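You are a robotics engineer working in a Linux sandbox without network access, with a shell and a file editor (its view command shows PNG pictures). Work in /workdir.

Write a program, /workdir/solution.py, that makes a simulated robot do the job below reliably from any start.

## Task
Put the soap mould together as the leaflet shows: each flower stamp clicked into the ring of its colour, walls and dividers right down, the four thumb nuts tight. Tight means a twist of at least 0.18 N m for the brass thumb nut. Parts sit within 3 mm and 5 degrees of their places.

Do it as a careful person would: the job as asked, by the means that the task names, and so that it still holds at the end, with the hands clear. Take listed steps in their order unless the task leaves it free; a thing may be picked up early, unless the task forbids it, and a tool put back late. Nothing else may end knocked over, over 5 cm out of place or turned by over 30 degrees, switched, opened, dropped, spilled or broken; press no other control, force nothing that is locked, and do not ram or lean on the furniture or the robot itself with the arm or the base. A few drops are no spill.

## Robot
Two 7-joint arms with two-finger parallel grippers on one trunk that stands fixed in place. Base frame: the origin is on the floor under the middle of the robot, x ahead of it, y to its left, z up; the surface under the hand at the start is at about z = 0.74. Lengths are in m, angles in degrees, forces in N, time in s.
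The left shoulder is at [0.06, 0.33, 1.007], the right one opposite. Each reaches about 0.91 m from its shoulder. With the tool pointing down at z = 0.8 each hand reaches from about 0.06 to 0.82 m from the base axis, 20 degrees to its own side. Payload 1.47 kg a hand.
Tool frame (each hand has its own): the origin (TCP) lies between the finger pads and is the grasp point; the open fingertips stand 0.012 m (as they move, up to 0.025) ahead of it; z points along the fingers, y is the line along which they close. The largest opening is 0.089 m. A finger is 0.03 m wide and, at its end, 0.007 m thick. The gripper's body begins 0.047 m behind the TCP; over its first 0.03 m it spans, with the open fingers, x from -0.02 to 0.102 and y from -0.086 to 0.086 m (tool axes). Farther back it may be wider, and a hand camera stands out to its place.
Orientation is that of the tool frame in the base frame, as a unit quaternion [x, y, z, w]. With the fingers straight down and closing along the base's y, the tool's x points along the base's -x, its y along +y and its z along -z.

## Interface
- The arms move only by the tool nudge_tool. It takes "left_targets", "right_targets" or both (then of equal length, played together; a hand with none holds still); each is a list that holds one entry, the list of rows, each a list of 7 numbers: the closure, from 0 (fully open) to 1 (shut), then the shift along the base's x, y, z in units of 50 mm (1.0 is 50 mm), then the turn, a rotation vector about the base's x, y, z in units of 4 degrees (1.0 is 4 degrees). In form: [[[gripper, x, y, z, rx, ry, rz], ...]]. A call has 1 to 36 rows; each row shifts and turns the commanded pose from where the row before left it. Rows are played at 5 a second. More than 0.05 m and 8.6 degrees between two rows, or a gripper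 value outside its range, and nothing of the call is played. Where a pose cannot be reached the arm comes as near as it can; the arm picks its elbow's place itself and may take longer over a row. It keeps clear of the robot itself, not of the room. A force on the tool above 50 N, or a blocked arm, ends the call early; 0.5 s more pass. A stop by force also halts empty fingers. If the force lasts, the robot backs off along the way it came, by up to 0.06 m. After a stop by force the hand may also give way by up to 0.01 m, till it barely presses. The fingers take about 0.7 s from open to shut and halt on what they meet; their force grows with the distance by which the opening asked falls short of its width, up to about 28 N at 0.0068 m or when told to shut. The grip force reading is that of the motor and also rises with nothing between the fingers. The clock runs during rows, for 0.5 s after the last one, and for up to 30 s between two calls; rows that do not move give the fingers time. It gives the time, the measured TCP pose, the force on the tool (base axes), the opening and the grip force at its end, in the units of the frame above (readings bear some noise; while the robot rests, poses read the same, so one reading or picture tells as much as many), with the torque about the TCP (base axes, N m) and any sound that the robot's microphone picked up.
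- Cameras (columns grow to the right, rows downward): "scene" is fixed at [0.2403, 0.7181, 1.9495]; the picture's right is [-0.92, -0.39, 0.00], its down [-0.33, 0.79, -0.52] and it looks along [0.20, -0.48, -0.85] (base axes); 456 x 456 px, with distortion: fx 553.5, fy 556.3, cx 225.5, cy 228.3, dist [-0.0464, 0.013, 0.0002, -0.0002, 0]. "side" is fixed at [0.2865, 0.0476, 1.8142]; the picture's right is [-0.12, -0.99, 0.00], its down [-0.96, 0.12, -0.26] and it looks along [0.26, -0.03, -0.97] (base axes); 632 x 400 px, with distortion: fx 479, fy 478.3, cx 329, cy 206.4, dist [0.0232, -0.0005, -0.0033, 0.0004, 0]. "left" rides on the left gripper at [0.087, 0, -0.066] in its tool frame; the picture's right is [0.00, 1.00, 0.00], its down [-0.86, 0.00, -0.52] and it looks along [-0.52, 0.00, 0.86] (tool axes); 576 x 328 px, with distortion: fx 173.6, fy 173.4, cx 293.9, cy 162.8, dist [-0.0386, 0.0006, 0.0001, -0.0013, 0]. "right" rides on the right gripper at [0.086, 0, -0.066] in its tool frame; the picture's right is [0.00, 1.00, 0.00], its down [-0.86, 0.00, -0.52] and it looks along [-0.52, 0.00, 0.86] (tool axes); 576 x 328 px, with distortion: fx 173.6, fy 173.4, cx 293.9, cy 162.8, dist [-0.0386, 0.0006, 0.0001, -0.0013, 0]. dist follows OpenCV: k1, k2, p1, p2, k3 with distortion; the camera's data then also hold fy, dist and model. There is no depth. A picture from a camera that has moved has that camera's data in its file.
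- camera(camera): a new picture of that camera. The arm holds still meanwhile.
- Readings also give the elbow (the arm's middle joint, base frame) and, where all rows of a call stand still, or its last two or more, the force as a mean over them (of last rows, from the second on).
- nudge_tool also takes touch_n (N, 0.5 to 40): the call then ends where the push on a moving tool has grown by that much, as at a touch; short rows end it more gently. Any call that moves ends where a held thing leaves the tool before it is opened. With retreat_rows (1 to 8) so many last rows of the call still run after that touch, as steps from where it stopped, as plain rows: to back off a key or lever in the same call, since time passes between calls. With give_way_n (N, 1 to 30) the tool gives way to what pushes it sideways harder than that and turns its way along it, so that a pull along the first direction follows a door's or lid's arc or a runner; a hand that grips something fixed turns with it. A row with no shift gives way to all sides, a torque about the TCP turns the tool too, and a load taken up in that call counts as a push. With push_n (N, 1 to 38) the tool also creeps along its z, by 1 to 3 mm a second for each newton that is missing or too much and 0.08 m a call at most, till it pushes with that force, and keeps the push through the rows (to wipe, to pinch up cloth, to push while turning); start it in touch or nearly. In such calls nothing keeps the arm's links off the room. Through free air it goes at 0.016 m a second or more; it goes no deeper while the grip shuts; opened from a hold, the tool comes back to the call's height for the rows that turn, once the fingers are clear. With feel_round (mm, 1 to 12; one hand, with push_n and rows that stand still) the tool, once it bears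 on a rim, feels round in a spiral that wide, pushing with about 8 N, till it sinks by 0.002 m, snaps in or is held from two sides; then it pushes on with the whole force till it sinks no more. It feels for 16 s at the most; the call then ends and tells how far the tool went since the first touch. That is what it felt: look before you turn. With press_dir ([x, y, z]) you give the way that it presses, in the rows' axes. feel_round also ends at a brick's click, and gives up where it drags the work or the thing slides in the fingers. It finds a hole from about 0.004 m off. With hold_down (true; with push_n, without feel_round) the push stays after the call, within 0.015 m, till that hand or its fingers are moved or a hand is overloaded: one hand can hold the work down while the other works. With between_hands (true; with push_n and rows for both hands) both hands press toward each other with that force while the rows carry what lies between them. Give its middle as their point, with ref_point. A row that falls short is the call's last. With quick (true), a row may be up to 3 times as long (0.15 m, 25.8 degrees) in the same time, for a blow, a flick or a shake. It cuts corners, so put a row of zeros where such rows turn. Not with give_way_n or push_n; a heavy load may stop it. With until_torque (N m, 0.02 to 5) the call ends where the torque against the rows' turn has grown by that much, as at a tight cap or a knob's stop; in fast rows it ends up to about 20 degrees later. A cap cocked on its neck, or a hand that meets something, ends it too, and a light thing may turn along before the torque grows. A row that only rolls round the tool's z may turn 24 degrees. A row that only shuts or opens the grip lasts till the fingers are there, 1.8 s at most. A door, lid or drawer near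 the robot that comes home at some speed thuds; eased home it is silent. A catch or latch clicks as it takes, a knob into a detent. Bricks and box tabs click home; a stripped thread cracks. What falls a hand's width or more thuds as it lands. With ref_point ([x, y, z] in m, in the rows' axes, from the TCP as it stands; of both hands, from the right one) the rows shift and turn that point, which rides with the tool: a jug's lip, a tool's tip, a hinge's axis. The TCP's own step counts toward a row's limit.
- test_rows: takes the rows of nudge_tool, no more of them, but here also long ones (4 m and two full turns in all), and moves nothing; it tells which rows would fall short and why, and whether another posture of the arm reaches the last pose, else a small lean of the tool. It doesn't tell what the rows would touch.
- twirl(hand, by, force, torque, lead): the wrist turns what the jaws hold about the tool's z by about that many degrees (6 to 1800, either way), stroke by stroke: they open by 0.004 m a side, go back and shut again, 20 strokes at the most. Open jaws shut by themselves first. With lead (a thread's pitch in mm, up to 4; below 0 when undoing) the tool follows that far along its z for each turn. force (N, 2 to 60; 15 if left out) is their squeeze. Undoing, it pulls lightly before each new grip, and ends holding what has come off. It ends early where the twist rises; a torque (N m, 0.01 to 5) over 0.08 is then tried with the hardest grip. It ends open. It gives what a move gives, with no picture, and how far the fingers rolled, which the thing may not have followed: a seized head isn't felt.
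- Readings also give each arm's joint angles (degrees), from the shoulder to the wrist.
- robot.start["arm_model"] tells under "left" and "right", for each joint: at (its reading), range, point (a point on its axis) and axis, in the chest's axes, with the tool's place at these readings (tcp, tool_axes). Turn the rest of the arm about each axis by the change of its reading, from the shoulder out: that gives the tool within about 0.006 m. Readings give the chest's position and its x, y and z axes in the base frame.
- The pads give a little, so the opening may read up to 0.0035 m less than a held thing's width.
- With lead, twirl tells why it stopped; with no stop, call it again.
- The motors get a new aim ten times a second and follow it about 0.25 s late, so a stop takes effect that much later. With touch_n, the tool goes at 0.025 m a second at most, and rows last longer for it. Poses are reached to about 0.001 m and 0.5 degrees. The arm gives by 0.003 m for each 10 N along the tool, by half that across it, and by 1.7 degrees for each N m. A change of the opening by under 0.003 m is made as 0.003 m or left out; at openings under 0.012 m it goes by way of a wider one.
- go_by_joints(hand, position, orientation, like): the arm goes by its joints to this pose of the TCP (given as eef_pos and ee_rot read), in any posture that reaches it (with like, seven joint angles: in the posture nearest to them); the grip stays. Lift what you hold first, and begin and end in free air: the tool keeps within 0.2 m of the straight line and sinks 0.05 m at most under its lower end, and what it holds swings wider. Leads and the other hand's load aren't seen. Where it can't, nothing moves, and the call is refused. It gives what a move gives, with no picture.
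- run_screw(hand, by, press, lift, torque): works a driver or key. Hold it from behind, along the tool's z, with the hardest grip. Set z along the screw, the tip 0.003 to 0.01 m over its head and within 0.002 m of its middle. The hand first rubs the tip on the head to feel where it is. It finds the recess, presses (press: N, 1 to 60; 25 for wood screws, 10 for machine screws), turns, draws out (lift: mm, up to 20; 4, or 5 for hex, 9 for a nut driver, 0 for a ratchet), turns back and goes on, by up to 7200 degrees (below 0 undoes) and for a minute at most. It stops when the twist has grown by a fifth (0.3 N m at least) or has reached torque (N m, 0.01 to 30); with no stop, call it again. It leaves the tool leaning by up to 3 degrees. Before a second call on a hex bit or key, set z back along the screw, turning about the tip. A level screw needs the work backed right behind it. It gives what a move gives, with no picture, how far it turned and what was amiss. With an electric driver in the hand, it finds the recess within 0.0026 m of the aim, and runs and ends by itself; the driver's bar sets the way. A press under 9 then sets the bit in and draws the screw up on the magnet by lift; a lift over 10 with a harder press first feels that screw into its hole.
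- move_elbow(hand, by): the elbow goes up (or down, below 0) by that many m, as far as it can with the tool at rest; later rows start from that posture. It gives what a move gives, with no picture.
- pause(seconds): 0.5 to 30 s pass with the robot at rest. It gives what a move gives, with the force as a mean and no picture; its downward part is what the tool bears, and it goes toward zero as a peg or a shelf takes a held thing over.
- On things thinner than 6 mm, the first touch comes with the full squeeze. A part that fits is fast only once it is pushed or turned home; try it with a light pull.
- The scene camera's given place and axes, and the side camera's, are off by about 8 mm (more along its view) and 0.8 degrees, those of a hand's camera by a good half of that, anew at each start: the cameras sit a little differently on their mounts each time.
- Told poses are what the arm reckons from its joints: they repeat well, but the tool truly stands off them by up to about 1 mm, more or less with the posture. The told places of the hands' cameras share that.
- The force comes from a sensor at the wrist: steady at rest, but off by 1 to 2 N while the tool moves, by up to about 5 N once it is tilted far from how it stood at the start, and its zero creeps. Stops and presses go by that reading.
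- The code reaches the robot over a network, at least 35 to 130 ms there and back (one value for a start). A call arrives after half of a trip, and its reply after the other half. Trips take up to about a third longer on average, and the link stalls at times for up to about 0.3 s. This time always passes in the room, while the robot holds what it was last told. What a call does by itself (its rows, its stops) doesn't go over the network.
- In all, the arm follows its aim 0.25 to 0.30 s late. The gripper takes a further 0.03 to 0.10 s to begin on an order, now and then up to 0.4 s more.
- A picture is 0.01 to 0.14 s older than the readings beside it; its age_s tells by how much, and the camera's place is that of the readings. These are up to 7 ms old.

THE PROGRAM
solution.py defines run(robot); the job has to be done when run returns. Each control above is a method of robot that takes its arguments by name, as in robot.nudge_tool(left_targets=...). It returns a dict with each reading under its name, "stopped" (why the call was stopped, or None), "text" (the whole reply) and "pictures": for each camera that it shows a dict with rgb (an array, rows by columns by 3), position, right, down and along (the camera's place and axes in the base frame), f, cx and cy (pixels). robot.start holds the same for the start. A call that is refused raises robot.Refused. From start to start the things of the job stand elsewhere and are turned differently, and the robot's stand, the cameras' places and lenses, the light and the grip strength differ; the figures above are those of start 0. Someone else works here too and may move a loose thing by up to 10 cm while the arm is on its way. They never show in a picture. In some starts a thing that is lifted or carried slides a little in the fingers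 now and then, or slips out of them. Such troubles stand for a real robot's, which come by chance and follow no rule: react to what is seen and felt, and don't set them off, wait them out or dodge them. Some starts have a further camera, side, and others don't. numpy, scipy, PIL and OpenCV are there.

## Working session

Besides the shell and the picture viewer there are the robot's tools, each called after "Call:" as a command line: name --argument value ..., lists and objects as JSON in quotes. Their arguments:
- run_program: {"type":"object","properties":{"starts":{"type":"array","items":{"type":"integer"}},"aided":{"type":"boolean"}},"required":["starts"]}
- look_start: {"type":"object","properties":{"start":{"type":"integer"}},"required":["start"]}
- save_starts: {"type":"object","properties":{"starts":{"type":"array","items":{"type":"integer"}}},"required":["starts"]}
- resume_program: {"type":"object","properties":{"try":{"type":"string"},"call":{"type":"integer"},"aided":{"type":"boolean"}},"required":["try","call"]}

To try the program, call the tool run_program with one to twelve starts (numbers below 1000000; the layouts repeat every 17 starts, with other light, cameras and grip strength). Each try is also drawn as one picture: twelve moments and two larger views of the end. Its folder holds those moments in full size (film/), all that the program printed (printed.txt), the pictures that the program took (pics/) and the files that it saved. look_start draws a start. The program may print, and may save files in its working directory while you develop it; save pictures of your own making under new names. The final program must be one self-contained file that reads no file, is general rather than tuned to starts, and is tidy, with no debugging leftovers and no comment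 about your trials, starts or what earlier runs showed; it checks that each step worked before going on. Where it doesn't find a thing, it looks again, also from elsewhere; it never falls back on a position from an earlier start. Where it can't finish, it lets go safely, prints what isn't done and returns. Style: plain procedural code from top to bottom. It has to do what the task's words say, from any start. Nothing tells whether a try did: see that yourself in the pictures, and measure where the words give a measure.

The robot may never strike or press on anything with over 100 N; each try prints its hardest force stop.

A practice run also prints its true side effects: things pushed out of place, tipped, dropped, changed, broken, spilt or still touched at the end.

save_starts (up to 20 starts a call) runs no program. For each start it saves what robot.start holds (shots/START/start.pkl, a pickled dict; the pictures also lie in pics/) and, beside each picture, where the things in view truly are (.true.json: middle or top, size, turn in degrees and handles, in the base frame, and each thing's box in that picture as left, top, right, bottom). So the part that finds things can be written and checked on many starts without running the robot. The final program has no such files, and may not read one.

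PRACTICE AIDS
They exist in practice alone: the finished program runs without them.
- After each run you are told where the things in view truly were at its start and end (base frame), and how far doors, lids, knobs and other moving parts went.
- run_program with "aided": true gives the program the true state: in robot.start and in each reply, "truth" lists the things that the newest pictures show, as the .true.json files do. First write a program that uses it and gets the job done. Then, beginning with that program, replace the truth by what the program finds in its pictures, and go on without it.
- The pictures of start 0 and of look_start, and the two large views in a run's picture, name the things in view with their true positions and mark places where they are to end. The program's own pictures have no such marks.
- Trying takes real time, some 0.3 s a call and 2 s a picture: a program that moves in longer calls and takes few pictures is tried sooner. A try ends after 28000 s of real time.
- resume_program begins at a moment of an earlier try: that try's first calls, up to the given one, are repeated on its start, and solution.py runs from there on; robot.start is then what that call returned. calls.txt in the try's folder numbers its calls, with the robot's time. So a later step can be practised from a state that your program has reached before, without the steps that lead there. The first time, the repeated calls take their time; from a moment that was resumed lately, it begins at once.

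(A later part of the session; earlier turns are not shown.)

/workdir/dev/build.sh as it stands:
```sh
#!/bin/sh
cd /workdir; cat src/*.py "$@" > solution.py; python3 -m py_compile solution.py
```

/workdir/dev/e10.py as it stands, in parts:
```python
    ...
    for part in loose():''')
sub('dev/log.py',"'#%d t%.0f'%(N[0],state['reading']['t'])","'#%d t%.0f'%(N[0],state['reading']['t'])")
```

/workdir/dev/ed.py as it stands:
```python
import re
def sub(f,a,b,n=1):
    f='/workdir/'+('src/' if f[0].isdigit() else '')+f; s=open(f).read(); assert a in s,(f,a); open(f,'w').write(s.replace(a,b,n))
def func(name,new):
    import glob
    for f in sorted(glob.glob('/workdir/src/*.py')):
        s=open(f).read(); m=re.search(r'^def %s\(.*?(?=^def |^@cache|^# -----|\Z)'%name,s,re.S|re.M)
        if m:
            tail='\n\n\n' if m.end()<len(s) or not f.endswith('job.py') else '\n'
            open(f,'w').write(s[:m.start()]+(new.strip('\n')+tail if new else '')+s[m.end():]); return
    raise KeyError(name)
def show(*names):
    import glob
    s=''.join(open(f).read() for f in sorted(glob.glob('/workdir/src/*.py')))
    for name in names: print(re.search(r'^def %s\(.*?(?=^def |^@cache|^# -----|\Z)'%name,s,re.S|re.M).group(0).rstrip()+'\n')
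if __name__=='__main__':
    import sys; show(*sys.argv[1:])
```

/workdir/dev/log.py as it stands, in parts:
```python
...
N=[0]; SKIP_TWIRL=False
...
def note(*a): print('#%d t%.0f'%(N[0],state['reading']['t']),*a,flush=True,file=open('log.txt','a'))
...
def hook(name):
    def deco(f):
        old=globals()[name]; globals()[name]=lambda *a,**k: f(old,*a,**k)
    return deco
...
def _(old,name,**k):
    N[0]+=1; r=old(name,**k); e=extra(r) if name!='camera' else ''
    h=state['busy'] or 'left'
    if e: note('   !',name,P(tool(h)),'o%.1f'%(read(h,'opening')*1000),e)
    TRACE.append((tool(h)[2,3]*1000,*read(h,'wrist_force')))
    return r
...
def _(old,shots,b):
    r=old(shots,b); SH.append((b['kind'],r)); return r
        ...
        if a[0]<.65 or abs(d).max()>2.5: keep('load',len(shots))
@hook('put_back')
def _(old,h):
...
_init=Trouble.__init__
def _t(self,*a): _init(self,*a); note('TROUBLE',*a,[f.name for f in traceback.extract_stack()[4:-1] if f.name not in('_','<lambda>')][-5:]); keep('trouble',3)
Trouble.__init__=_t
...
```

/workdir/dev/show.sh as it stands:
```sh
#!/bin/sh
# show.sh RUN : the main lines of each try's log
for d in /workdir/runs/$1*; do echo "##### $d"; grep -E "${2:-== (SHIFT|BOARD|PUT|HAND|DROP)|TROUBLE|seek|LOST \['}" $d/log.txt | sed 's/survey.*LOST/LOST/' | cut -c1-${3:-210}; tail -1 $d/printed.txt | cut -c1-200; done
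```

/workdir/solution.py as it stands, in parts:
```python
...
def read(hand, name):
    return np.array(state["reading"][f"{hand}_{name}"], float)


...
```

View /workdir/dev/v.png

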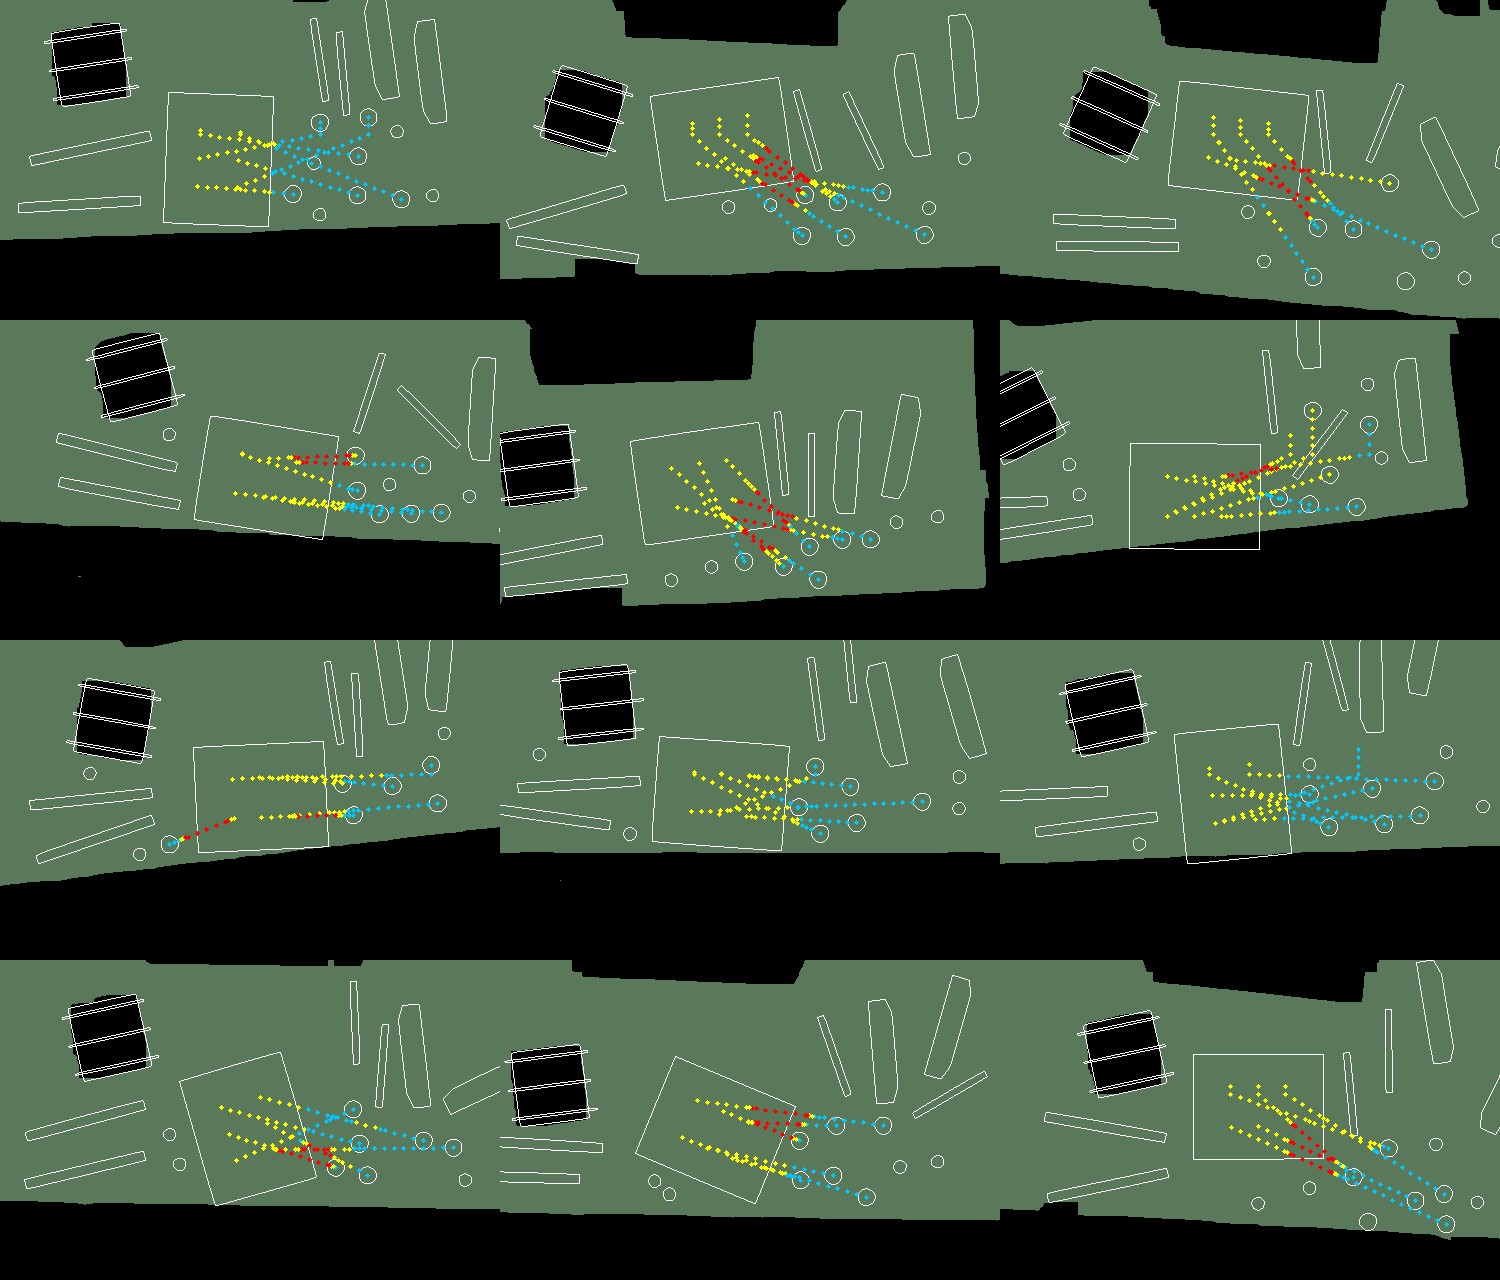

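```bash
cd /workdir/dev; python3 - <<'E'
from ed import *
sub('dev/log.py',"@hook('put_back')","@hook('set_posture')\ndef _(old,h,g):\n    q=read(h,'joint angles')[0]\n    if abs(q)>85 and N[0]>3: note('== POSTURE',h,q)\n    return old(h,g)\n@hook('put_back')")
sub('dev/log.py',"note('TROUBLE',*a,","note('TROUBLE',a[0].split(';')[0].replace('arm did not get to its place ',''),")
E
./build.sh dev/log.py; python3 -m pyflakes ../solution.py 2>&1 | head -5
```

```text
python3.13: No module named pyflakes
```

Call:
run_program --starts '[182,183,184,185,186,187,190,192,193,194,196,197]'

```text
start 182: the program ran to its end; ended at 1776 s after 753 calls; force stops 0; side effects: none; picture: runs/029_start182/film.png
truly, at the start (base frame, m): soap mould board middle [0.603, -0.024, 0.783], turned 20.0 degrees; long side wall middle [0.396, 0.293, 0.762], turned 90.0 degrees; blue end wall middle [0.664, -0.211, 0.762], turned 10.0 degrees; wooden clamp bar middle [0.59, -0.341, 0.746], turned -93.0 degrees; long side wall middle [0.338, 0.233, 0.762], turned -93.0 degrees; blue end wall middle [0.586, -0.279, 0.762], turned 9.0 degrees; wooden clamp bar middle [0.587, -0.423, 0.746], turned -89.0 degrees; long divider with two notches middle [0.567, 0.255, 0.77], turned -66.0 degrees; cross divider with one notch middle [0.62, 0.278, 0.77], turned -66.0 degrees; cross divider with one notch middle [0.673, 0.301, 0.77], turned -66.0 degrees; orange flower stamp middle [0.364, -0.163, 0.747], turned -98.0 degrees; orange flower stamp middle [0.426, -0.359, 0.747], turned -84.0 degrees; purple flower stamp middle [0.363, -0.238, 0.747], turned -104.0 degrees; purple flower stamp middle [0.539, -0.218, 0.747], turned -66.0 degrees; green flower stamp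 middle [0.347, -0.329, 0.747], turned -94.0 degrees; green flower stamp middle [0.441, -0.206, 0.747], turned -25.0 degrees
truly, at the end (base frame, m): soap mould board middle [0.564, -0.026, 0.783], turned 19.0 degrees; long side wall middle [0.593, -0.109, 0.782], turned 19.0 degrees; blue end wall middle [0.646, 0.003, 0.782], turned 110.0 degrees; wooden clamp bar middle [0.66, 0.008, 0.811], turned 19.0 degrees; long side wall middle [0.535, 0.057, 0.782], turned -161.0 degrees; blue end wall middle [0.482, -0.055, 0.782], turned -71.0 degrees; wooden clamp bar middle [0.466, -0.06, 0.811], turned -161.0 degrees; long divider with two notches middle [0.564, -0.026, 0.782], turned 19.0 degrees; cross divider with one notch middle [0.59, -0.017, 0.783], turned -71.0 degrees; cross divider with one notch middle [0.538, -0.036, 0.783], turned -70.0 degrees; orange flower stamp middle [0.498, -0.006, 0.767], turned -93.0 degrees; orange flower stamp middle [0.525, -0.082, 0.767], turned -80.0 degrees; purple flower stamp middle [0.55, 0.012, 0.767], turned -100.0 degrees; purple flower stamp middle [0.577, -0.064, 0.767], turned -17.0 degrees; green flower stamp middle [0.629, -0.045, 0.767], turned -90.0 degrees; green flower stamp middle [0.602, 0.03, 0.767], turned -20.0 degrees
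The mould is assembled.

start 183: the program ran to its end; ended at 1711 s after 754 calls; force stops 0; side effects: none; picture: runs/029_start183/film.png
truly, at the start (base frame, m): soap mould board middle [0.615, 0.012, 0.783], turned 3.0 degrees; long side wall middle [0.393, 0.302, 0.762], turned -86.0 degrees; blue end wall middle [0.662, -0.178, 0.762], turned -18.0 degrees; wooden clamp bar middle [0.75, -0.506, 0.746], turned -73.0 degrees; long side wall middle [0.49, 0.257, 0.762], turned -71.0 degrees; blue end wall middle [0.671, -0.246, 0.762], turned -3.0 degrees; wooden clamp bar middle [0.764, -0.36, 0.746], turned -78.0 degrees; long divider with two notches middle [0.623, 0.244, 0.77], turned -53.0 degrees; cross divider with one notch middle [0.669, 0.279, 0.77], turned -53.0 degrees; cross divider with one notch middle [0.716, 0.313, 0.77], turned -53.0 degrees; orange flower stamp middle [0.541, -0.277, 0.747], turned 52.0 degrees; orange flower stamp middle [0.614, -0.316, 0.747], turned -21.0 degrees; purple flower stamp middle [0.512, -0.373, 0.747], turned -20.0 degrees; purple flower stamp middle [0.541, -0.178, 0.747], turned 143.0 degrees; green flower stamp middle [0.448, -0.365, 0.747], turned -106.0 degrees; green flower stamp middle [0.432, -0.275, 0.747], turned -89.0 degrees
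truly, at the end (base frame, m): soap mould board middle [0.575, -0.025, 0.783], turned 4.0 degrees; long side wall middle [0.569, 0.063, 0.782], turned -176.0 degrees; blue end wall middle [0.488, -0.031, 0.782], turned -86.0 degrees; wooden clamp bar middle [0.473, -0.031, 0.811], turned -176.0 degrees; long side wall middle [0.58, -0.112, 0.782], turned 4.0 degrees; blue end wall middle [0.662, -0.018, 0.782], turned 94.0 degrees; wooden clamp bar middle [0.677, -0.017, 0.811], turned 4.0 degrees; long divider with two notches middle [0.575, -0.025, 0.782], turned 4.0 degrees; cross divider with one notch middle [0.548, -0.028, 0.783], turned -86.0 degrees; cross divider with one notch middle [0.602, -0.023, 0.783], turned -86.0 degrees; orange flower stamp middle [0.517, 0.012, 0.767], turned 55.0 degrees; orange flower stamp middle [0.522, -0.068, 0.767], turned -32.0 degrees; purple flower stamp middle [0.577, -0.065, 0.767], turned -16.0 degrees; purple flower stamp middle [0.572, 0.015, 0.767], turned 72.0 degrees; green flower stamp middle [0.632, -0.061, 0.767], turned -102.0 degrees; green flower stamp middle [0.627, 0.019, 0.767], turned -85.0 degrees
The mould is assembled.

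start 184: the program ran to its end; ended at 1907 s after 857 calls; force stops 0; side effects: none; picture: runs/029_start184/film.png
truly, at the start (base frame, m): soap mould board middle [0.709, -0.039, 0.783], turned -87.0 degrees; long side wall middle [0.465, 0.2, 0.762], turned -95.0 degrees; blue end wall middle [0.741, -0.267, 0.762], turned -7.0 degrees; wooden clamp bar middle [0.766, -0.404, 0.746], turned -89.0 degrees; long side wall middle [0.537, 0.241, 0.762], turned -96.0 degrees; blue end wall middle [0.743, -0.21, 0.762], turned 5.0 degrees; wooden clamp bar middle [0.749, -0.55, 0.746], turned 108.0 degrees; long divider with two notches middle [0.646, 0.274, 0.77], turned -84.0 degrees; cross divider with one notch middle [0.704, 0.28, 0.77], turned -84.0 degrees; cross divider with one notch middle [0.762, 0.286, 0.77], turned -84.0 degrees; orange flower stamp middle [0.496, -0.125, 0.747], turned -87.0 degrees; orange flower stamp middle [0.616, -0.301, 0.747], turned -82.0 degrees; purple flower stamp middle [0.458, -0.349, 0.747], turned -106.0 degrees; purple flower stamp middle [0.488, -0.247, 0.747], turned -119.0 degrees; green flower stamp middle [0.518, -0.402, 0.747], turned -126.0 degrees; green flower stamp middle [0.579, -0.23, 0.747], turned -98.0 degrees
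truly, at the end (base frame, m): soap mould board middle [0.54, -0.067, 0.783], turned -88.0 degrees; long side wall middle [0.453, -0.071, 0.782], turned -88.0 degrees; blue end wall middle [0.544, -0.154, 0.782], turned 3.0 degrees; wooden clamp bar middle [0.545, -0.17, 0.811], turned -87.0 degrees; long side wall middle [0.628, -0.063, 0.782], turned 92.0 degrees; blue end wall middle [0.536, 0.02, 0.782], turned -177.0 degrees; wooden clamp bar middle [0.536, 0.036, 0.811], turned 93.0 degrees; long divider with two notches middle [0.54, -0.067, 0.782], turned -88.0 degrees; cross divider with one notch middle [0.542, -0.094, 0.783], turned 2.0 degrees; cross divider with one notch middle [0.54, -0.039, 0.783], turned 2.0 degrees; orange flower stamp middle [0.498, -0.014, 0.767], turned -84.0 degrees; orange flower stamp middle [0.578, -0.011, 0.767], turned -79.0 degrees; purple flower stamp middle [0.5, -0.069, 0.767], turned -104.0 degrees; purple flower stamp middle [0.58, -0.066, 0.767], turned -117.0 degrees; green flower stamp middle [0.503, -0.124, 0.767], turned -122.0 degrees; green flower stamp middle [0.583, -0.121, 0.767], turned -96.0 degrees
The mould is assembled.

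start 185: the program ran to its end; ended at 1761 s after 781 calls; force stops 0; side effects: none; picture: runs/029_start185/film.png
truly, at the start (base frame, m): soap mould board middle [0.6, 0.02, 0.783], turned 78.0 degrees; long side wall middle [0.378, 0.29, 0.762], turned 100.0 degrees; blue end wall middle [0.63, -0.173, 0.762], turned 4.0 degrees; wooden clamp bar middle [0.691, -0.312, 0.746], turned -87.0 degrees; long side wall middle [0.461, 0.316, 0.762], turned -80.0 degrees; blue end wall middle [0.667, -0.227, 0.762], turned 14.0 degrees; wooden clamp bar middle [0.688, -0.466, 0.746], turned -93.0 degrees; long divider with two notches middle [0.523, 0.354, 0.77], turned -74.0 degrees; cross divider with one notch middle [0.579, 0.37, 0.77], turned -74.0 degrees; cross divider with one notch middle [0.635, 0.385, 0.77], turned -74.0 degrees; orange flower stamp middle [0.406, -0.119, 0.747], turned 135.0 degrees; orange flower stamp middle [0.545, -0.31, 0.747], turned -92.0 degrees; purple flower stamp middle [0.41, -0.206, 0.747], turned 53.0 degrees; purple flower stamp middle [0.474, -0.186, 0.747], turned -75.0 degrees; green flower stamp middle [0.45, -0.312, 0.747], turned -79.0 degrees; green flower stamp middle [0.537, -0.234, 0.747], turned 116.0 degrees
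truly, at the end (base frame, m): soap mould board middle [0.572, 0.012, 0.783], turned 78.0 degrees; long side wall middle [0.658, -0.006, 0.782], turned 78.0 degrees; blue end wall middle [0.554, -0.073, 0.782], turned -12.0 degrees; wooden clamp bar middle [0.592, 0.112, 0.811], turned 78.0 degrees; long side wall middle [0.486, 0.029, 0.782], turned -102.0 degrees; blue end wall middle [0.59, 0.097, 0.782], turned 168.0 degrees; wooden clamp bar middle [0.55, -0.089, 0.811], turned -102.0 degrees; long divider with two notches middle [0.572, 0.011, 0.782], turned -102.0 degrees; cross divider with one notch middle [0.566, -0.015, 0.783], turned -12.0 degrees; cross divider with one notch middle [0.578, 0.039, 0.783], turned -12.0 degrees; orange flower stamp middle [0.521, -0.034, 0.767], turned 138.0 degrees; orange flower stamp middle [0.599, -0.05, 0.767], turned -43.0 degrees; purple flower stamp middle [0.532, 0.02, 0.767], turned 57.0 degrees; purple flower stamp middle [0.611, 0.003, 0.767], turned -71.0 degrees; green flower stamp middle [0.544, 0.074, 0.767], turned -76.0 degrees; green flower stamp middle [0.622, 0.057, 0.767], turned 75.0 degrees
The mould is assembled.

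start 186: the program ran to its end; ended at 1931 s after 869 calls; force stops 0; side effects: none; picture: runs/029_start186/film.png
truly, at the start (base frame, m): soap mould board middle [0.735, 0.109, 0.783], turned 174.0 degrees; long side wall middle [0.465, 0.439, 0.762], turned -64.0 degrees; blue end wall middle [0.718, -0.076, 0.762], turned 17.0 degrees; wooden clamp bar middle [0.87, -0.231, 0.746], turned 102.0 degrees; long side wall middle [0.553, 0.403, 0.762], turned 94.0 degrees; blue end wall middle [0.786, -0.148, 0.762], turned 9.0 degrees; wooden clamp bar middle [0.796, -0.373, 0.746], turned -113.0 degrees; long divider with two notches middle [0.636, 0.461, 0.77], turned -106.0 degrees; cross divider with one notch middle [0.692, 0.446, 0.77], turned -106.0 degrees; cross divider with one notch middle [0.747, 0.43, 0.77], turned -106.0 degrees; orange flower stamp middle [0.49, -0.078, 0.747], turned -84.0 degrees; orange flower stamp middle [0.666, -0.271, 0.747], turned -126.0 degrees; purple flower stamp middle [0.595, -0.25, 0.747], turned -86.0 degrees; purple flower stamp middle [0.525, -0.017, 0.747], turned -5.0 degrees; green flower stamp middle [0.522, -0.236, 0.747], turned -149.0 degrees; green flower stamp middle [0.64, -0.179, 0.747], turned 129.0 degrees
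truly, at the end (base frame, m): soap mould board middle [0.556, 0.06, 0.783], turned 175.0 degrees; long side wall middle [0.548, -0.027, 0.782], turned -6.0 degrees; blue end wall middle [0.642, 0.052, 0.782], turned 85.0 degrees; wooden clamp bar middle [0.659, 0.049, 0.811], turned -5.0 degrees; long side wall middle [0.564, 0.147, 0.782], turned 175.0 degrees; blue end wall middle [0.469, 0.069, 0.782], turned -95.0 degrees; wooden clamp bar middle [0.454, 0.07, 0.811], turned 175.0 degrees; long divider with two notches middle [0.556, 0.06, 0.782], turned 175.0 degrees; cross divider with one notch middle [0.529, 0.063, 0.782], turned -95.0 degrees; cross divider with one notch middle [0.583, 0.058, 0.782], turned -95.0 degrees; orange flower stamp middle [0.614, 0.094, 0.767], turned -15.0 degrees; orange flower stamp middle [0.607, 0.015, 0.767], turned -132.0 degrees; purple flower stamp middle [0.552, 0.02, 0.767], turned -91.0 degrees; purple flower stamp middle [0.56, 0.1, 0.767], turned -10.0 degrees; green flower stamp middle [0.497, 0.025, 0.767], turned -154.0 degrees; green flower stamp middle [0.505, 0.105, 0.767], turned 123.0 degrees
The mould is assembled.

start 187: the program ran to its end; ended at 1726 s after 782 calls; force stops 0; side effects: none; picture: runs/029_start187/film.png
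truly, at the start (base frame, m): soap mould board middle [0.649, 0.034, 0.783], turned -1.0 degrees; long side wall middle [0.445, 0.236, 0.762], turned -87.0 degrees; blue end wall middle [0.702, -0.185, 0.762], turned 5.0 degrees; wooden clamp bar middle [0.755, -0.262, 0.746], turned -82.0 degrees; long side wall middle [0.553, 0.318, 0.762], turned -78.0 degrees; blue end wall middle [0.73, -0.14, 0.762], turned 9.0 degrees; wooden clamp bar middle [0.705, -0.359, 0.746], turned -83.0 degrees; long divider with two notches middle [0.662, 0.31, 0.77], turned -81.0 degrees; cross divider with one notch middle [0.72, 0.319, 0.77], turned -81.0 degrees; cross divider with one notch middle [0.777, 0.328, 0.77], turned -81.0 degrees; orange flower stamp middle [0.461, -0.087, 0.747], turned 115.0 degrees; orange flower stamp middle [0.615, -0.238, 0.747], turned -93.0 degrees; purple flower stamp middle [0.458, -0.215, 0.747], turned -57.0 degrees; purple flower stamp middle [0.604, -0.141, 0.747], turned -11.0 degrees; green flower stamp middle [0.451, -0.303, 0.747], turned -80.0 degrees; green flower stamp middle [0.537, -0.216, 0.747], turned -100.0 degrees
truly, at the end (base frame, m): soap mould board middle [0.558, 0.015, 0.783], turned -1.0 degrees; long side wall middle [0.556, -0.072, 0.782], turned -1.0 degrees; blue end wall middle [0.471, 0.018, 0.782], turned -91.0 degrees; wooden clamp bar middle [0.66, 0.013, 0.811], turned -1.0 degrees; long side wall middle [0.56, 0.103, 0.782], turned 179.0 degrees; blue end wall middle [0.645, 0.013, 0.782], turned 88.0 degrees; wooden clamp bar middle [0.455, 0.018, 0.811], turned 179.0 degrees; long divider with two notches middle [0.558, 0.015, 0.782], turned -1.0 degrees; cross divider with one notch middle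 [0.531, 0.016, 0.783], turned -91.0 degrees; cross divider with one notch middle [0.585, 0.014, 0.783], turned -91.0 degrees; orange flower stamp middle [0.503, 0.056, 0.767], turned 159.0 degrees; orange flower stamp middle [0.502, -0.024, 0.767], turned -19.0 degrees; purple flower stamp middle [0.557, -0.025, 0.767], turned -59.0 degrees; purple flower stamp middle [0.558, 0.055, 0.767], turned 48.0 degrees; green flower stamp middle [0.612, -0.026, 0.767], turned -81.0 degrees; green flower stamp middle [0.613, 0.054, 0.767], turned -103.0 degrees
The mould is assembled.

start 190: the program ran to its end; ended at 1957 s after 862 calls; force stops 0; side effects: none; picture: runs/029_start190/film.png
truly, at the start (base frame, m): soap mould board middle [0.692, -0.034, 0.783], turned 81.0 degrees; long side wall middle [0.497, 0.208, 0.762], turned -101.0 degrees; blue end wall middle [0.701, -0.24, 0.762], turned 162.0 degrees; wooden clamp bar middle [0.581, -0.555, 0.746], turned -104.0 degrees; long side wall middle [0.583, 0.265, 0.762], turned -104.0 degrees; blue end wall middle [0.655, -0.359, 0.762], turned 45.0 degrees; wooden clamp bar middle [0.671, -0.464, 0.746], turned -94.0 degrees; long divider with two notches middle [0.677, 0.215, 0.77], turned -75.0 degrees; cross divider with one notch middle [0.733, 0.23, 0.77], turned -75.0 degrees; cross divider with one notch middle [0.79, 0.244, 0.77], turned -75.0 degrees; orange flower stamp middle [0.494, -0.15, 0.747], turned -119.0 degrees; orange flower stamp middle [0.557, -0.346, 0.747], turned -112.0 degrees; purple flower stamp middle [0.461, -0.323, 0.747], turned 163.0 degrees; purple flower stamp middle [0.578, -0.212, 0.747], turned -53.0 degrees; green flower stamp middle [0.462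, -0.385, 0.747], turned -97.0 degrees; green flower stamp middle [0.507, -0.215, 0.747], turned 3.0 degrees
truly, at the end (base frame, m): soap mould board middle [0.575, -0.004, 0.783], turned 80.0 degrees; long side wall middle [0.488, 0.01, 0.782], turned -99.0 degrees; blue end wall middle [0.589, 0.082, 0.782], turned 171.0 degrees; wooden clamp bar middle [0.558, -0.106, 0.811], turned -100.0 degrees; long side wall middle [0.661, -0.018, 0.782], turned 80.0 degrees; blue end wall middle [0.561, -0.09, 0.782], turned -9.0 degrees; wooden clamp bar middle [0.591, 0.098, 0.811], turned 80.0 degrees; long divider with two notches middle [0.575, -0.004, 0.782], turned -99.0 degrees; cross divider with one notch middle [0.57, -0.031, 0.783], turned -9.0 degrees; cross divider with one notch middle [0.58, 0.023, 0.783], turned 171.0 degrees; orange flower stamp middle [0.526, -0.052, 0.767], turned -113.0 degrees; orange flower stamp middle [0.605, -0.065, 0.767], turned -110.0 degrees; purple flower stamp middle [0.535, 0.003, 0.767], turned 170.0 degrees; purple flower stamp middle [0.614, -0.011, 0.767], turned 9.0 degrees; green flower stamp middle [0.544, 0.057, 0.767], turned -91.0 degrees; green flower stamp middle [0.623, 0.044, 0.767], turned -21.0 degrees
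The mould is assembled.

start 192: the program ran to its end; ended at 2250 s after 1023 calls; force stops 0; side effects: none; picture: runs/029_start192/film.png
truly, at the start (base frame, m): soap mould board middle [0.695, 0.2, 0.783], turned -91.0 degrees; long side wall middle [0.429, 0.435, 0.762], turned -81.0 degrees; blue end wall middle [0.72, 0.009, 0.762], turned -7.0 degrees; wooden clamp bar middle [0.855, -0.117, 0.746], turned -89.0 degrees; long side wall middle [0.482, 0.526, 0.762], turned -88.0 degrees; blue end wall middle [0.705, -0.042, 0.762], turned 6.0 degrees; wooden clamp bar middle [0.668, -0.321, 0.746], turned -84.0 degrees; long divider with two notches middle [0.605, 0.437, 0.77], turned -63.0 degrees; cross divider with one notch middle [0.656, 0.463, 0.77], turned -63.0 degrees; cross divider with one notch middle [0.708, 0.489, 0.77], turned -63.0 degrees; orange flower stamp middle [0.469, 0.014, 0.747], turned -73.0 degrees; orange flower stamp middle [0.667, -0.127, 0.747], turned -114.0 degrees; purple flower stamp middle [0.493, -0.059, 0.747], turned -112.0 degrees; purple flower stamp middle [0.521, 0.07, 0.747], turned -157.0 degrees; green flower stamp middle [0.475, -0.216, 0.747], turned -30.0 degrees; green flower stamp middle [0.593, -0.016, 0.747], turned -83.0 degrees
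truly, at the end (base frame, m): soap mould board middle [0.565, 0.037, 0.783], turned -90.0 degrees; long side wall middle [0.477, 0.037, 0.782], turned -90.0 degrees; blue end wall middle [0.565, 0.124, 0.782], turned -180.0 degrees; wooden clamp bar middle [0.564, 0.14, 0.811], turned 90.0 degrees; long side wall middle [0.653, 0.038, 0.782], turned 90.0 degrees; blue end wall middle [0.565, -0.049, 0.782], turned 0.0 degrees; wooden clamp bar middle [0.566, -0.065, 0.811], turned -90.0 degrees; long divider with two notches middle [0.565, 0.037, 0.782], turned -90.0 degrees; cross divider with one notch middle [0.566, 0.009, 0.783], turned 0.0 degrees; cross divider with one notch middle [0.565, 0.064, 0.783], turned 0.0 degrees; orange flower stamp middle [0.604, 0.092, 0.767], turned -73.0 degrees; orange flower stamp middle [0.524, 0.092, 0.767], turned -99.0 degrees; purple flower stamp middle [0.525, 0.037, 0.767], turned -112.0 degrees; purple flower stamp middle [0.605, 0.037, 0.767], turned -156.0 degrees; green flower stamp middle [0.605, -0.018, 0.767], turned -89.0 degrees; green flower stamp middle [0.525, -0.018, 0.767], turned -52.0 degrees
The mould is assembled.

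start 193: the program ran to its end; ended at 2063 s after 908 calls; force stops 0; side effects: none; picture: runs/029_start193/film.png
truly, at the start (base frame, m): soap mould board middle [0.704, 0.015, 0.783], turned -88.0 degrees; long side wall middle [0.45, 0.308, 0.762], turned -71.0 degrees; blue end wall middle [0.723, -0.168, 0.762], turned 9.0 degrees; wooden clamp bar middle [0.784, -0.283, 0.746], turned 99.0 degrees; long side wall middle [0.53, 0.317, 0.762], turned -84.0 degrees; blue end wall middle [0.699, -0.216, 0.762], turned 3.0 degrees; wooden clamp bar middle [0.81, -0.38, 0.746], turned -95.0 degrees; long divider with two notches middle [0.631, 0.281, 0.77], turned -100.0 degrees; cross divider with one notch middle [0.688, 0.27, 0.77], turned -100.0 degrees; cross divider with one notch middle [0.745, 0.26, 0.77], turned -100.0 degrees; orange flower stamp middle [0.498, -0.057, 0.747], turned -120.0 degrees; orange flower stamp middle [0.599, -0.363, 0.747], turned 31.0 degrees; purple flower stamp middle [0.499, -0.208, 0.747], turned -73.0 degrees; purple flower stamp middle [0.561, -0.185, 0.747], turned -49.0 degrees; green flower stamp middle [0.522, -0.377, 0.747], turned -94.0 degrees; green flower stamp middle [0.557, -0.285, 0.747], turned -75.0 degrees
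truly, at the end (base frame, m): soap mould board middle [0.597, 0.024, 0.783], turned -88.0 degrees; long side wall middle [0.509, 0.021, 0.782], turned -89.0 degrees; blue end wall middle [0.595, 0.111, 0.782], turned -178.0 degrees; wooden clamp bar middle [0.599, -0.079, 0.811], turned -88.0 degrees; long side wall middle [0.685, 0.026, 0.782], turned 92.0 degrees; blue end wall middle [0.599, -0.063, 0.782], turned 1.0 degrees; wooden clamp bar middle [0.594, 0.127, 0.811], turned 91.0 degrees; long divider with two notches middle [0.597, 0.023, 0.782], turned -89.0 degrees; cross divider with one notch middle [0.596, 0.051, 0.783], turned 1.0 degrees; cross divider with one notch middle [0.597, -0.005, 0.783], turned 2.0 degrees; orange flower stamp middle [0.635, 0.08, 0.767], turned -119.0 degrees; orange flower stamp middle [0.555, 0.078, 0.767], turned 33.0 degrees; purple flower stamp middle [0.557, 0.023, 0.767], turned -86.0 degrees; purple flower stamp middle [0.637, 0.025, 0.767], turned -47.0 degrees; green flower stamp middle [0.558, -0.032, 0.767], turned -93.0 degrees; green flower stamp middle [0.638, -0.03, 0.767], turned -74.0 degrees
The mould is assembled.

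start 194: the program ran to its end; ended at 2109 s after 961 calls; force stops 0; side effects: none; picture: runs/029_start194/film.png
truly, at the start (base frame, m): soap mould board middle [0.709, 0.049, 0.783], turned -94.0 degrees; long side wall middle [0.495, 0.4, 0.762], turned -98.0 degrees; blue end wall middle [0.73, -0.133, 0.762], turned 7.0 degrees; wooden clamp bar middle [0.699, -0.272, 0.746], turned -78.0 degrees; long side wall middle [0.556, 0.31, 0.762], turned -87.0 degrees; blue end wall middle [0.807, -0.2, 0.762], turned 6.0 degrees; wooden clamp bar middle [0.715, -0.424, 0.746], turned -74.0 degrees; long divider with two notches middle [0.661, 0.297, 0.77], turned -83.0 degrees; cross divider with one notch middle [0.719, 0.304, 0.77], turned -83.0 degrees; cross divider with one notch middle [0.776, 0.31, 0.77], turned -83.0 degrees; orange flower stamp middle [0.515, -0.033, 0.747], turned -120.0 degrees; orange flower stamp middle [0.525, -0.345, 0.747], turned 53.0 degrees; purple flower stamp middle [0.516, -0.099, 0.747], turned -83.0 degrees; purple flower stamp middle [0.597, -0.131, 0.747], turned -132.0 degrees; green flower stamp middle [0.484, -0.215, 0.747], turned -113.0 degrees; green flower stamp middle [0.557, -0.201, 0.747], turned -77.0 degrees
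truly, at the end (base frame, m): soap mould board middle [0.558, 0.039, 0.783], turned -94.0 degrees; long side wall middle [0.471, 0.045, 0.782], turned -94.0 degrees; blue end wall middle [0.553, -0.048, 0.782], turned -4.0 degrees; wooden clamp bar middle [0.565, 0.142, 0.811], turned 86.0 degrees; long side wall middle [0.646, 0.033, 0.782], turned 86.0 degrees; blue end wall middle [0.564, 0.126, 0.782], turned 176.0 degrees; wooden clamp bar middle [0.55, -0.063, 0.811], turned -94.0 degrees; long divider with two notches middle [0.559, 0.039, 0.782], turned -94.0 degrees; cross divider with one notch middle [0.557, 0.012, 0.783], turned 177.0 degrees; cross divider with one notch middle [0.56, 0.067, 0.783], turned 176.0 degrees; orange flower stamp middle [0.602, 0.092, 0.767], turned -124.0 degrees; orange flower stamp middle [0.522, 0.097, 0.767], turned 49.0 degrees; purple flower stamp middle [0.598, 0.037, 0.767], turned -96.0 degrees; purple flower stamp middle [0.518, 0.042, 0.767], turned -152.0 degrees; green flower stamp middle [0.514, -0.013, 0.767], turned -116.0 degrees; green flower stamp middle [0.594, -0.018, 0.767], turned -36.0 degrees
The mould is assembled.

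start 196: the program ran to its end; ended at 1782 s after 812 calls; force stops 0; side effects: none; picture: runs/029_start196/film.png
truly, at the start (base frame, m): soap mould board middle [0.648, 0.005, 0.783], turned -163.0 degrees; long side wall middle [0.429, 0.329, 0.762], turned -76.0 degrees; blue end wall middle [0.723, -0.21, 0.762], turned 3.0 degrees; wooden clamp bar middle [0.656, -0.328, 0.746], turned -83.0 degrees; long side wall middle [0.527, 0.328, 0.762], turned -75.0 degrees; blue end wall middle [0.637, -0.265, 0.762], turned -4.0 degrees; wooden clamp bar middle [0.603, -0.485, 0.746], turned -155.0 degrees; long divider with two notches middle [0.637, 0.267, 0.77], turned -77.0 degrees; cross divider with one notch middle [0.693, 0.28, 0.77], turned -77.0 degrees; cross divider with one notch middle [0.75, 0.292, 0.77], turned -77.0 degrees; orange flower stamp middle [0.435, -0.089, 0.747], turned 74.0 degrees; orange flower stamp middle [0.486, -0.347, 0.747], turned 17.0 degrees; purple flower stamp middle [0.418, -0.236, 0.747], turned -122.0 degrees; purple flower stamp middle [0.433, -0.172, 0.747], turned 23.0 degrees; green flower stamp middle [0.472, -0.408, 0.747], turned -131.0 degrees; green flower stamp middle [0.55, -0.206, 0.747], turned -70.0 degrees
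truly, at the end (base frame, m): soap mould board middle [0.558, -0.016, 0.783], turned -163.0 degrees; long side wall middle [0.532, 0.068, 0.782], turned -163.0 degrees; blue end wall middle [0.641, 0.009, 0.782], turned 107.0 degrees; wooden clamp bar middle [0.656, 0.014, 0.811], turned 17.0 degrees; long side wall middle [0.583, -0.1, 0.782], turned 17.0 degrees; blue end wall middle [0.475, -0.041, 0.782], turned -73.0 degrees; wooden clamp bar middle [0.459, -0.045, 0.811], turned -163.0 degrees; long divider with two notches middle [0.558, -0.016, 0.782], turned -163.0 degrees; cross divider with one notch middle [0.532, -0.024, 0.783], turned -73.0 degrees; cross divider with one notch middle [0.585, -0.008, 0.783], turned -73.0 degrees; orange flower stamp middle [0.599, 0.038, 0.767], turned 76.0 degrees; orange flower stamp middle [0.622, -0.039, 0.767], turned 20.0 degrees; purple flower stamp middle [0.569, -0.054, 0.767], turned -120.0 degrees; purple flower stamp middle [0.546, 0.022, 0.767], turned 9.0 degrees; green flower stamp middle [0.516, -0.07, 0.767], turned -145.0 degrees; green flower stamp middle [0.494, 0.006, 0.767], turned -113.0 degrees
The mould is assembled.

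start 197: the program ran to its end; ended at 2341 s after 1039 calls; force stops 0; side effects: none; picture: runs/029_start197/film.png
truly, at the start (base frame, m): soap mould board middle [0.636, 0.097, 0.783], turned -114.0 degrees; long side wall middle [0.413, 0.462, 0.762], turned -92.0 degrees; blue end wall middle [0.634, -0.09, 0.762], turned 0.0 degrees; wooden clamp bar middle [0.665, -0.268, 0.746], turned 95.0 degrees; long side wall middle [0.479, 0.416, 0.762], turned -93.0 degrees; blue end wall middle [0.657, -0.169, 0.762], turned 19.0 degrees; wooden clamp bar middle [0.712, -0.4, 0.746], turned 74.0 degrees; long divider with two notches middle [0.54, 0.392, 0.77], turned -83.0 degrees; cross divider with one notch middle [0.597, 0.399, 0.77], turned -83.0 degrees; cross divider with one notch middle [0.655, 0.407, 0.77], turned -83.0 degrees; orange flower stamp middle [0.408, -0.103, 0.747], turned -177.0 degrees; orange flower stamp middle [0.517, -0.268, 0.747], turned -124.0 degrees; purple flower stamp middle [0.417, -0.168, 0.747], turned -93.0 degrees; purple flower stamp middle [0.487, -0.1, 0.747], turned -91.0 degrees; green flower stamp middle [0.374, -0.234, 0.747], turned 14.0 degrees; green flower stamp middle [0.517, -0.173, 0.747], turned 55.0 degrees
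truly, at the end (base frame, m): soap mould board middle [0.536, 0.097, 0.783], turned -112.0 degrees; long side wall middle [0.455, 0.131, 0.782], turned -112.0 degrees; blue end wall middle [0.57, 0.178, 0.782], turned 158.0 degrees; wooden clamp bar middle [0.497, 0.002, 0.811], turned -112.0 degrees; long side wall middle [0.617, 0.064, 0.782], turned 67.0 degrees; blue end wall middle [0.503, 0.017, 0.782], turned -22.0 degrees; wooden clamp bar middle [0.576, 0.192, 0.811], turned 67.0 degrees; long divider with two notches middle [0.536, 0.097, 0.782], turned -112.0 degrees; cross divider with one notch middle [0.525, 0.072, 0.783], turned -22.0 degrees; cross divider with one notch middle [0.547, 0.123, 0.783], turned -22.0 degrees; orange flower stamp middle [0.594, 0.133, 0.767], turned 173.0 degrees; orange flower stamp middle [0.52, 0.163, 0.767], turned -88.0 degrees; purple flower stamp middle [0.499, 0.112, 0.767], turned -99.0 degrees; purple flower stamp middle [0.573, 0.082, 0.767], turned -99.0 degrees; green flower stamp middle [0.478, 0.062, 0.767], turned 7.0 degrees; green flower stamp middle [0.552, 0.031, 0.767], turned 48.0 degrees
The mould is assembled.
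```

```bash
cd /workdir/dev; ./show.sh 029 "== (PUT|HAND|DROP|POSTURE|BOARD)|TROUBLE|seek|LOST \['|crack" 170 | sed 's#/workdir/runs/##'; cd ../runs; for d in 029_*; do echo $d nuts $(grep -c "twirl.*torque asked" $d/log.txt) snaps $(grep -c "heard: snap" $d/log.txt); done
```

```text
##### 029_start182
#45 t104 == BOARD (603.5 -23.6 760.0 y20.0) -> (563.5 -23.6 760.0 y20.0)
#673 t1319 TROUBLE the nut is not where it was ['assemble', 'step', 'advance', 'fit_part', 'take']
#699 t1378    seek True nut yel @[ 378 -579  748] [-165    0    0] 0.92/253 cpu4
The mould is assembled.
##### 029_start183
#46 t104 == BOARD (615.0 11.9 760.0 y2.8) -> (575.0 -28.1 760.0 y2.8)
#476 t690 TROUBLE the cross divider is not where it was ['assemble', 'step', 'advance', 'fit_part', 'take']
The mould is assembled.
##### 029_start184
#128 t275 == BOARD (708.6 -38.7 760.0 y92.7) -> (538.6 -68.7 760.0 y92.7)
#762 t1445 TROUBLE the nut has slid too far in the fingers ['advance', 'fit_part', 'insert', 'line_up', 'measure_load']
#763 t1446 == PUT BACK right
The mould is assembled.
##### 029_start185
#44 t102 == BOARD (600.1 21.2 760.0 y77.8) -> (570.1 11.2 760.0 y77.8)
#484 t715 TROUBLE the cross divider has slid too far in the fingers ['advance', 'fit_part', 'insert', 'line_up', 'measure_load']
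#486 t722 == PUT BACK left
The mould is assembled.
##### 029_start186
#127 t257 == BOARD (734.9 108.7 760.0 y174.4) -> (554.9 58.7 760.0 y174.4)
The mould is assembled.
##### 029_start187
#114 t226 == BOARD (648.8 34.6 760.0 y-1.2) -> (558.8 14.6 760.0 y-1.2)
The mould is assembled.
##### 029_start190
#143 t284 == BOARD (692.6 -34.2 760.0 y80.7) -> (572.6 -4.2 760.0 y80.7)
#208 t393 TROUBLE the right (stopped in row 3 (right hand): the held thing left the tool ['advance', 'fit_part', 'insert', 'line_up', 'settle']
#235 t455    seek True stamp pur @[614 -12 767] [-60   0   0] 1.00/224 cpu4
The mould is assembled.
##### 029_start192
#233 t433 == BOARD (694.7 200.2 760.0 y88.9) -> (564.7 40.2 760.0 y88.9)
#252 t472 TROUBLE the board did not follow the hands ['assemble', 'step', 'bring_board', 'shift_board']
#281 t540 == BOARD (566.0 53.9 760.2 y90.1) -> (566.0 33.9 760.2 y90.1)
#372 t681 == POSTURE right -86.9
#938 t1788 TROUBLE the left (stopped in row 5 (left hand): the held thing left the tool ['advance', 'fit_part', 'insert', 'travel', 'move']
#967 t1856    seek True nut yel @[ 484 -132  748] [-131    0    0] 0.90/251 cpu6
The mould is assembled.
##### 029_start193
#127 t276 == BOARD (704.2 16.5 760.0 y92.3) -> (594.2 26.5 760.0 y92.3)
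#769 t1369 TROUBLE the nut has slid too far in the fingers ['advance', 'fit_part', 'insert', 'line_up', 'measure_load']
#770 t1372 == PUT BACK left
The mould is assembled.
##### 029_start194
#94 t212 TROUBLE the stamp is not where it was ['assemble', 'step', 'bring_board', 'shift_part', 'take']
#121 t279    seek True stamp pur @[564 -77 746] [121   0   0] 0.84/203 cpu5
#188 t413 == POSTURE right -148.7
#210 t443 == BOARD (709.6 48.4 759.8 y85.9) -> (559.6 38.4 759.8 y85.9)
#679 t1090 TROUBLE the cross divider has slid too far in the fingers ['advance', 'fit_part', 'insert', 'line_up', 'measure_load']
#681 t1096 == PUT BACK left
The mould is assembled.
##### 029_start196
#123 t232 == BOARD (647.5 5.0 760.0 y16.8) -> (557.5 -15.0 760.0 y16.8)
#346 t536 == POSTURE left -140.4
The mould is assembled.
##### 029_start197
#45 t106 == BOARD (635.3 96.7 760.0 y66.5) -> (535.3 96.7 760.0 y66.5)
#483 t741 TROUBLE the long divider has slipped in the fingers ['fit_part', 'insert', 'line_up', 'measure_load', 'fit_load']
#485 t748 == PUT BACK left
#499 t774 == POSTURE left -147.2
#523 t828    seek True long divider yel @[540 392 771] [-83   0  -7] 0.87/640 cpu4
#766 t1355 TROUBLE the right (stopped in row 17 (right hand): the held thing left the tool ['advance', 'fit_part', 'insert', 'travel', 'move']
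#794 t1418    seek True nut yel @[ 450 -108  748] [74  0  0] 0.93/264 cpu5
#818 t1494 TROUBLE the nut did not come tight (the grip shut on nothing) ['assemble', 'step', 'advance', 'fit_part', 'tighten']
#845 t1554    seek True nut yel @[ 360 -106  748] [136   0 180] 0.86/254 cpu5
#921 t1851    seek True nut yel @[ 417 -105  752] [85  0 90] 0.68/256 cpu6
#959 t1928    seek True nut yel @[ 424 -103  748] [-26   0   0] 0.93/254 cpu5
The mould is assembled.
029_start182 nuts 4 snaps 6
029_start183 nuts 4 snaps 6
029_start184 nuts 4 snaps 6
029_start185 nuts 4 snaps 6
029_start186 nuts 4 snaps 6
029_start187 nuts 4 snaps 6
029_start190 nuts 4 snaps 6
029_start192 nuts 4 snaps 6
029_start193 nuts 4 snaps 6
029_start194 nuts 4 snaps 6
029_start196 nuts 4 snaps 6
029_start197 nuts 4 snaps 6
```

```bash
cd /workdir/runs; sed -n '/^#794 .*FIT/,/^#818 .*TROUBLE/p' 029_start197/log.txt | cut -c1-250; echo; sed -n '/^#959 .*FIT/,$p' 029_start197/log.txt | head -12 | cut -c1-250; echo; grep -B4 -A8 "^#476 .*TROUBLE" 029_start183/log.txt | cut -c1-200; echo;  grep -B6 -A3 "^#483 .*TROUBLE" 029_start197/log.txt | cut -c1-200; grep -B3 "nut has slid" 02[89]*/log.txt | grep -E "load \[" | cut -c1-150
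```

```text
#794 t1418 == FIT nut yel @[ 450 -108  748] [74  0  0] -> (414.3 31.3 817.9 y67.8) right c0.0 g(0.0 0.0 29.0 y90.0) tilt0 o49
#797 t1433    measure nut [-0.  -0.3  0.1 -0. ] 0.79/52
#799 t1436    measure nut [-0.  -0.3  0.5  0. ] 0.83/99
#802 t1442    mould [-0.1  0.6 -0.4 -0.2] 0.69
#802 t1442    load [ 1.6  0.2 -1.6  0.  -0.   0. ] 0.94/33
#802 t1442    mould [ 0.1  0.2 -0.1 -0. ] 0.71 | nut [-0.  -0.3  0.3 -0.  -0.   0. ] 0.94/33
#807 t1448    mould [-0.1 -0.1  0.1  0. ] 0.76
#807 t1448    load [ 2.2 -0.  -2.   0.1 -0.  -0. ] 0.91/33
#807 t1448    mould [ 0. -0.  0.  0.] 0.76 | nut [ 0.  -0.1  0.1 -0.  -0.   0. ] 0.91/33
#817 t1458    bear 3 floor848.3 end (410.1 32.3 855.4 y157.7) side1.6 n6 858.2:0 857.0:-0 855.6:-0 855.2:2 855.2:4 855.4:1
#818 t1494    ! twirl (410.3 34.1 856.0 y-152.9) o0.0 fingers rolled: 310.0 / strokes: 3 / stopped: the grip shut on nothing
#818 t1494 TROUBLE the nut did not come tight (the grip shut on nothing) ['assemble', 'step', 'advance', 'fit_part', 'tighten']

#959 t1928 == FIT nut yel @[ 424 -103  748] [-26   0   0] -> (414.4 30.9 817.6 y-7.3) right c0.0 g(0.0 0.0 29.0 y120.0) tilt0 o49
#964 t1945    measure nut [ 0.   0.8  0.1 -0. ] 0.74/50
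#966 t1948    measure nut [ 0.1 -0.3  0.3 -0. ] 0.80/96
#969 t1954    mould [-0.3  0.6 -0.2  0. ] 0.72
#969 t1954    load [ 1.   0.2 -1.6  0.   0.   0. ] 0.89/36
#969 t1954    mould [0. 0. 0. 0.] 0.72 | nut [ 0.1 -0.3  0.2 -0.  -0.1  0. ] 0.89/35
#981 t1966    bear 3 floor848.5 end (414.0 31.7 853.1 y112.7) side1.8 n8 858.1:0 856.8:0 855.3:0 854.5:-0 853.1:0 853.1:3 853.1:5 853.1:1
#982 t2025    ! twirl (414.2 30.2 849.7 y82.1) o39.7 fingers rolled: 930.0 / strokes: 6
#983 t2085    ! twirl (413.0 30.5 846.2 y71.4) o39.7 fingers rolled: 910.0 / strokes: 6
#984 t2119    ! twirl (413.6 30.7 845.6 y156.8) o39.7 fingers rolled: 310.0 / strokes: 4 / stopped: the twist at the wrist rose to the torque asked for
#986 t2121    mould [-0.7  1.1 -0.2 -0.3] 0.78 | nut [ 0.  -0.1  0.8  0.  -0.  -0. ] 0.79/52
#986 t2121 == SHIFT nut yel @[458 247 748] [0 0 0] -> nut yel @[440 260 748] [0 0 0] left c3.8 g(-8.7 5.0 29.0 y-30.0) tilt0 o49

#470 t675    mould [ 0.3 -0.   0.6  0. ] 0.87 | long divider [-1.2  0.1  0.1  0.  -0.   0.6] 0.94/221
#470 t675 == FIT cross divider yel @[670 279 770] [127   0   0] -> (549.0 -26.9 761.0 y94.1) left c3.0 g(27.0 -0.0 50.0 y180.0) tilt0 o27
#474 t687    measure cross divider [-1.2 -1.5  0.   2. ] 0.58/101
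#476 t690    measure cross divider [-0.1 -0.3  0.2 -0.8] 0.50/251
#476 t690 TROUBLE the cross divider is not where it was ['assemble', 'step', 'advance', 'fit_part', 'take']
#489 t721    mould [-0.1  0.  -0.3  0. ] 0.86
#503 t755 == ROUND [672. 279.]
#503 t755 == FIT cross divider yel @[673 281 770] [126   0   0] -> (547.9 -26.3 760.7 y94.1) left c3.1 g(-27.0 0.0 50.0 y-0.0) tilt0 o27
#506 t763    measure cross divider [-0.8 -0.5  0.1 -0.1] 0.67/114
#508 t766    measure cross divider [0.1 0.5 0.5 0.1] 0.66/277
#515 t780    mould [ 0.5 -1.2  0.1 -0. ] 0.82
#515 t780    load [ 0.1  0.2 -0.4 -0.2  0.3  0. ] 0.82/154
#515 t780    mould [ 0. -0. -0.  0.] 0.82 | cross divider [-0.   0.1  0.   0.1  0.  -0. ] 0.83/154

#447 t709    mould [ 0.2  0.8 -0.2  0. ] 0.78
#447 t709    load [-1.   1.4  2.2 -0.2  0.1 -0.4] 0.81/170
#447 t709    mould [-0. -0. -0. -0.] 0.78 | long divider [-0.   0.1  0.1  0.  -0.   0. ] 0.81/170
#473 t733    bear 10 floor807.7 end (532.9 96.4 836.0 y66.8) side1.9 n22 843.5:6 842.2:6 840.2:7 840.1:8 839.1:9 837.9:8 837.2:10 836.1:10 836.0:1
#480 t739    bear 20 floor807.7 end (533.3 97.5 831.1 y66.9) side2.0 n7 835.3:5 834.5:10 831.9:11 831.1:15 831.1:19 831.1:21 831.1:-0
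#483 t741    mould [-0.6  0.  -0.1 -0. ] 0.77
#483 t741 TROUBLE the long divider has slipped in the fingers ['fit_part', 'insert', 'line_up', 'measure_load', 'fit_load']
#483 t741    load [-1.8  0.9  3.4 -0.3 -7.2 -0.1] 0.45/157
#485 t748 == PUT BACK left
#494 t760    bear 4 floor790.0 end (541.6 385.8 810.6 y96.9) side2.3 n7 814.7:0 812.5:0 810.9:-0 810.4:2 810.4:4 810.4:6 810.6:-1
028_start179/log.txt-#764 t1340    load [2.7 0.1 3.9 0.  0.2 0. ] 0.89/37
029_start184/log.txt-#762 t1445    load [ 2.4  0.2 -1.8  0.2  0.2  0. ] 0.85/34
029_start193/log.txt-#769 t1369    load [ 1.9  0.6 -2.1 -0.  -0.  -0. ] 0.85/33
```

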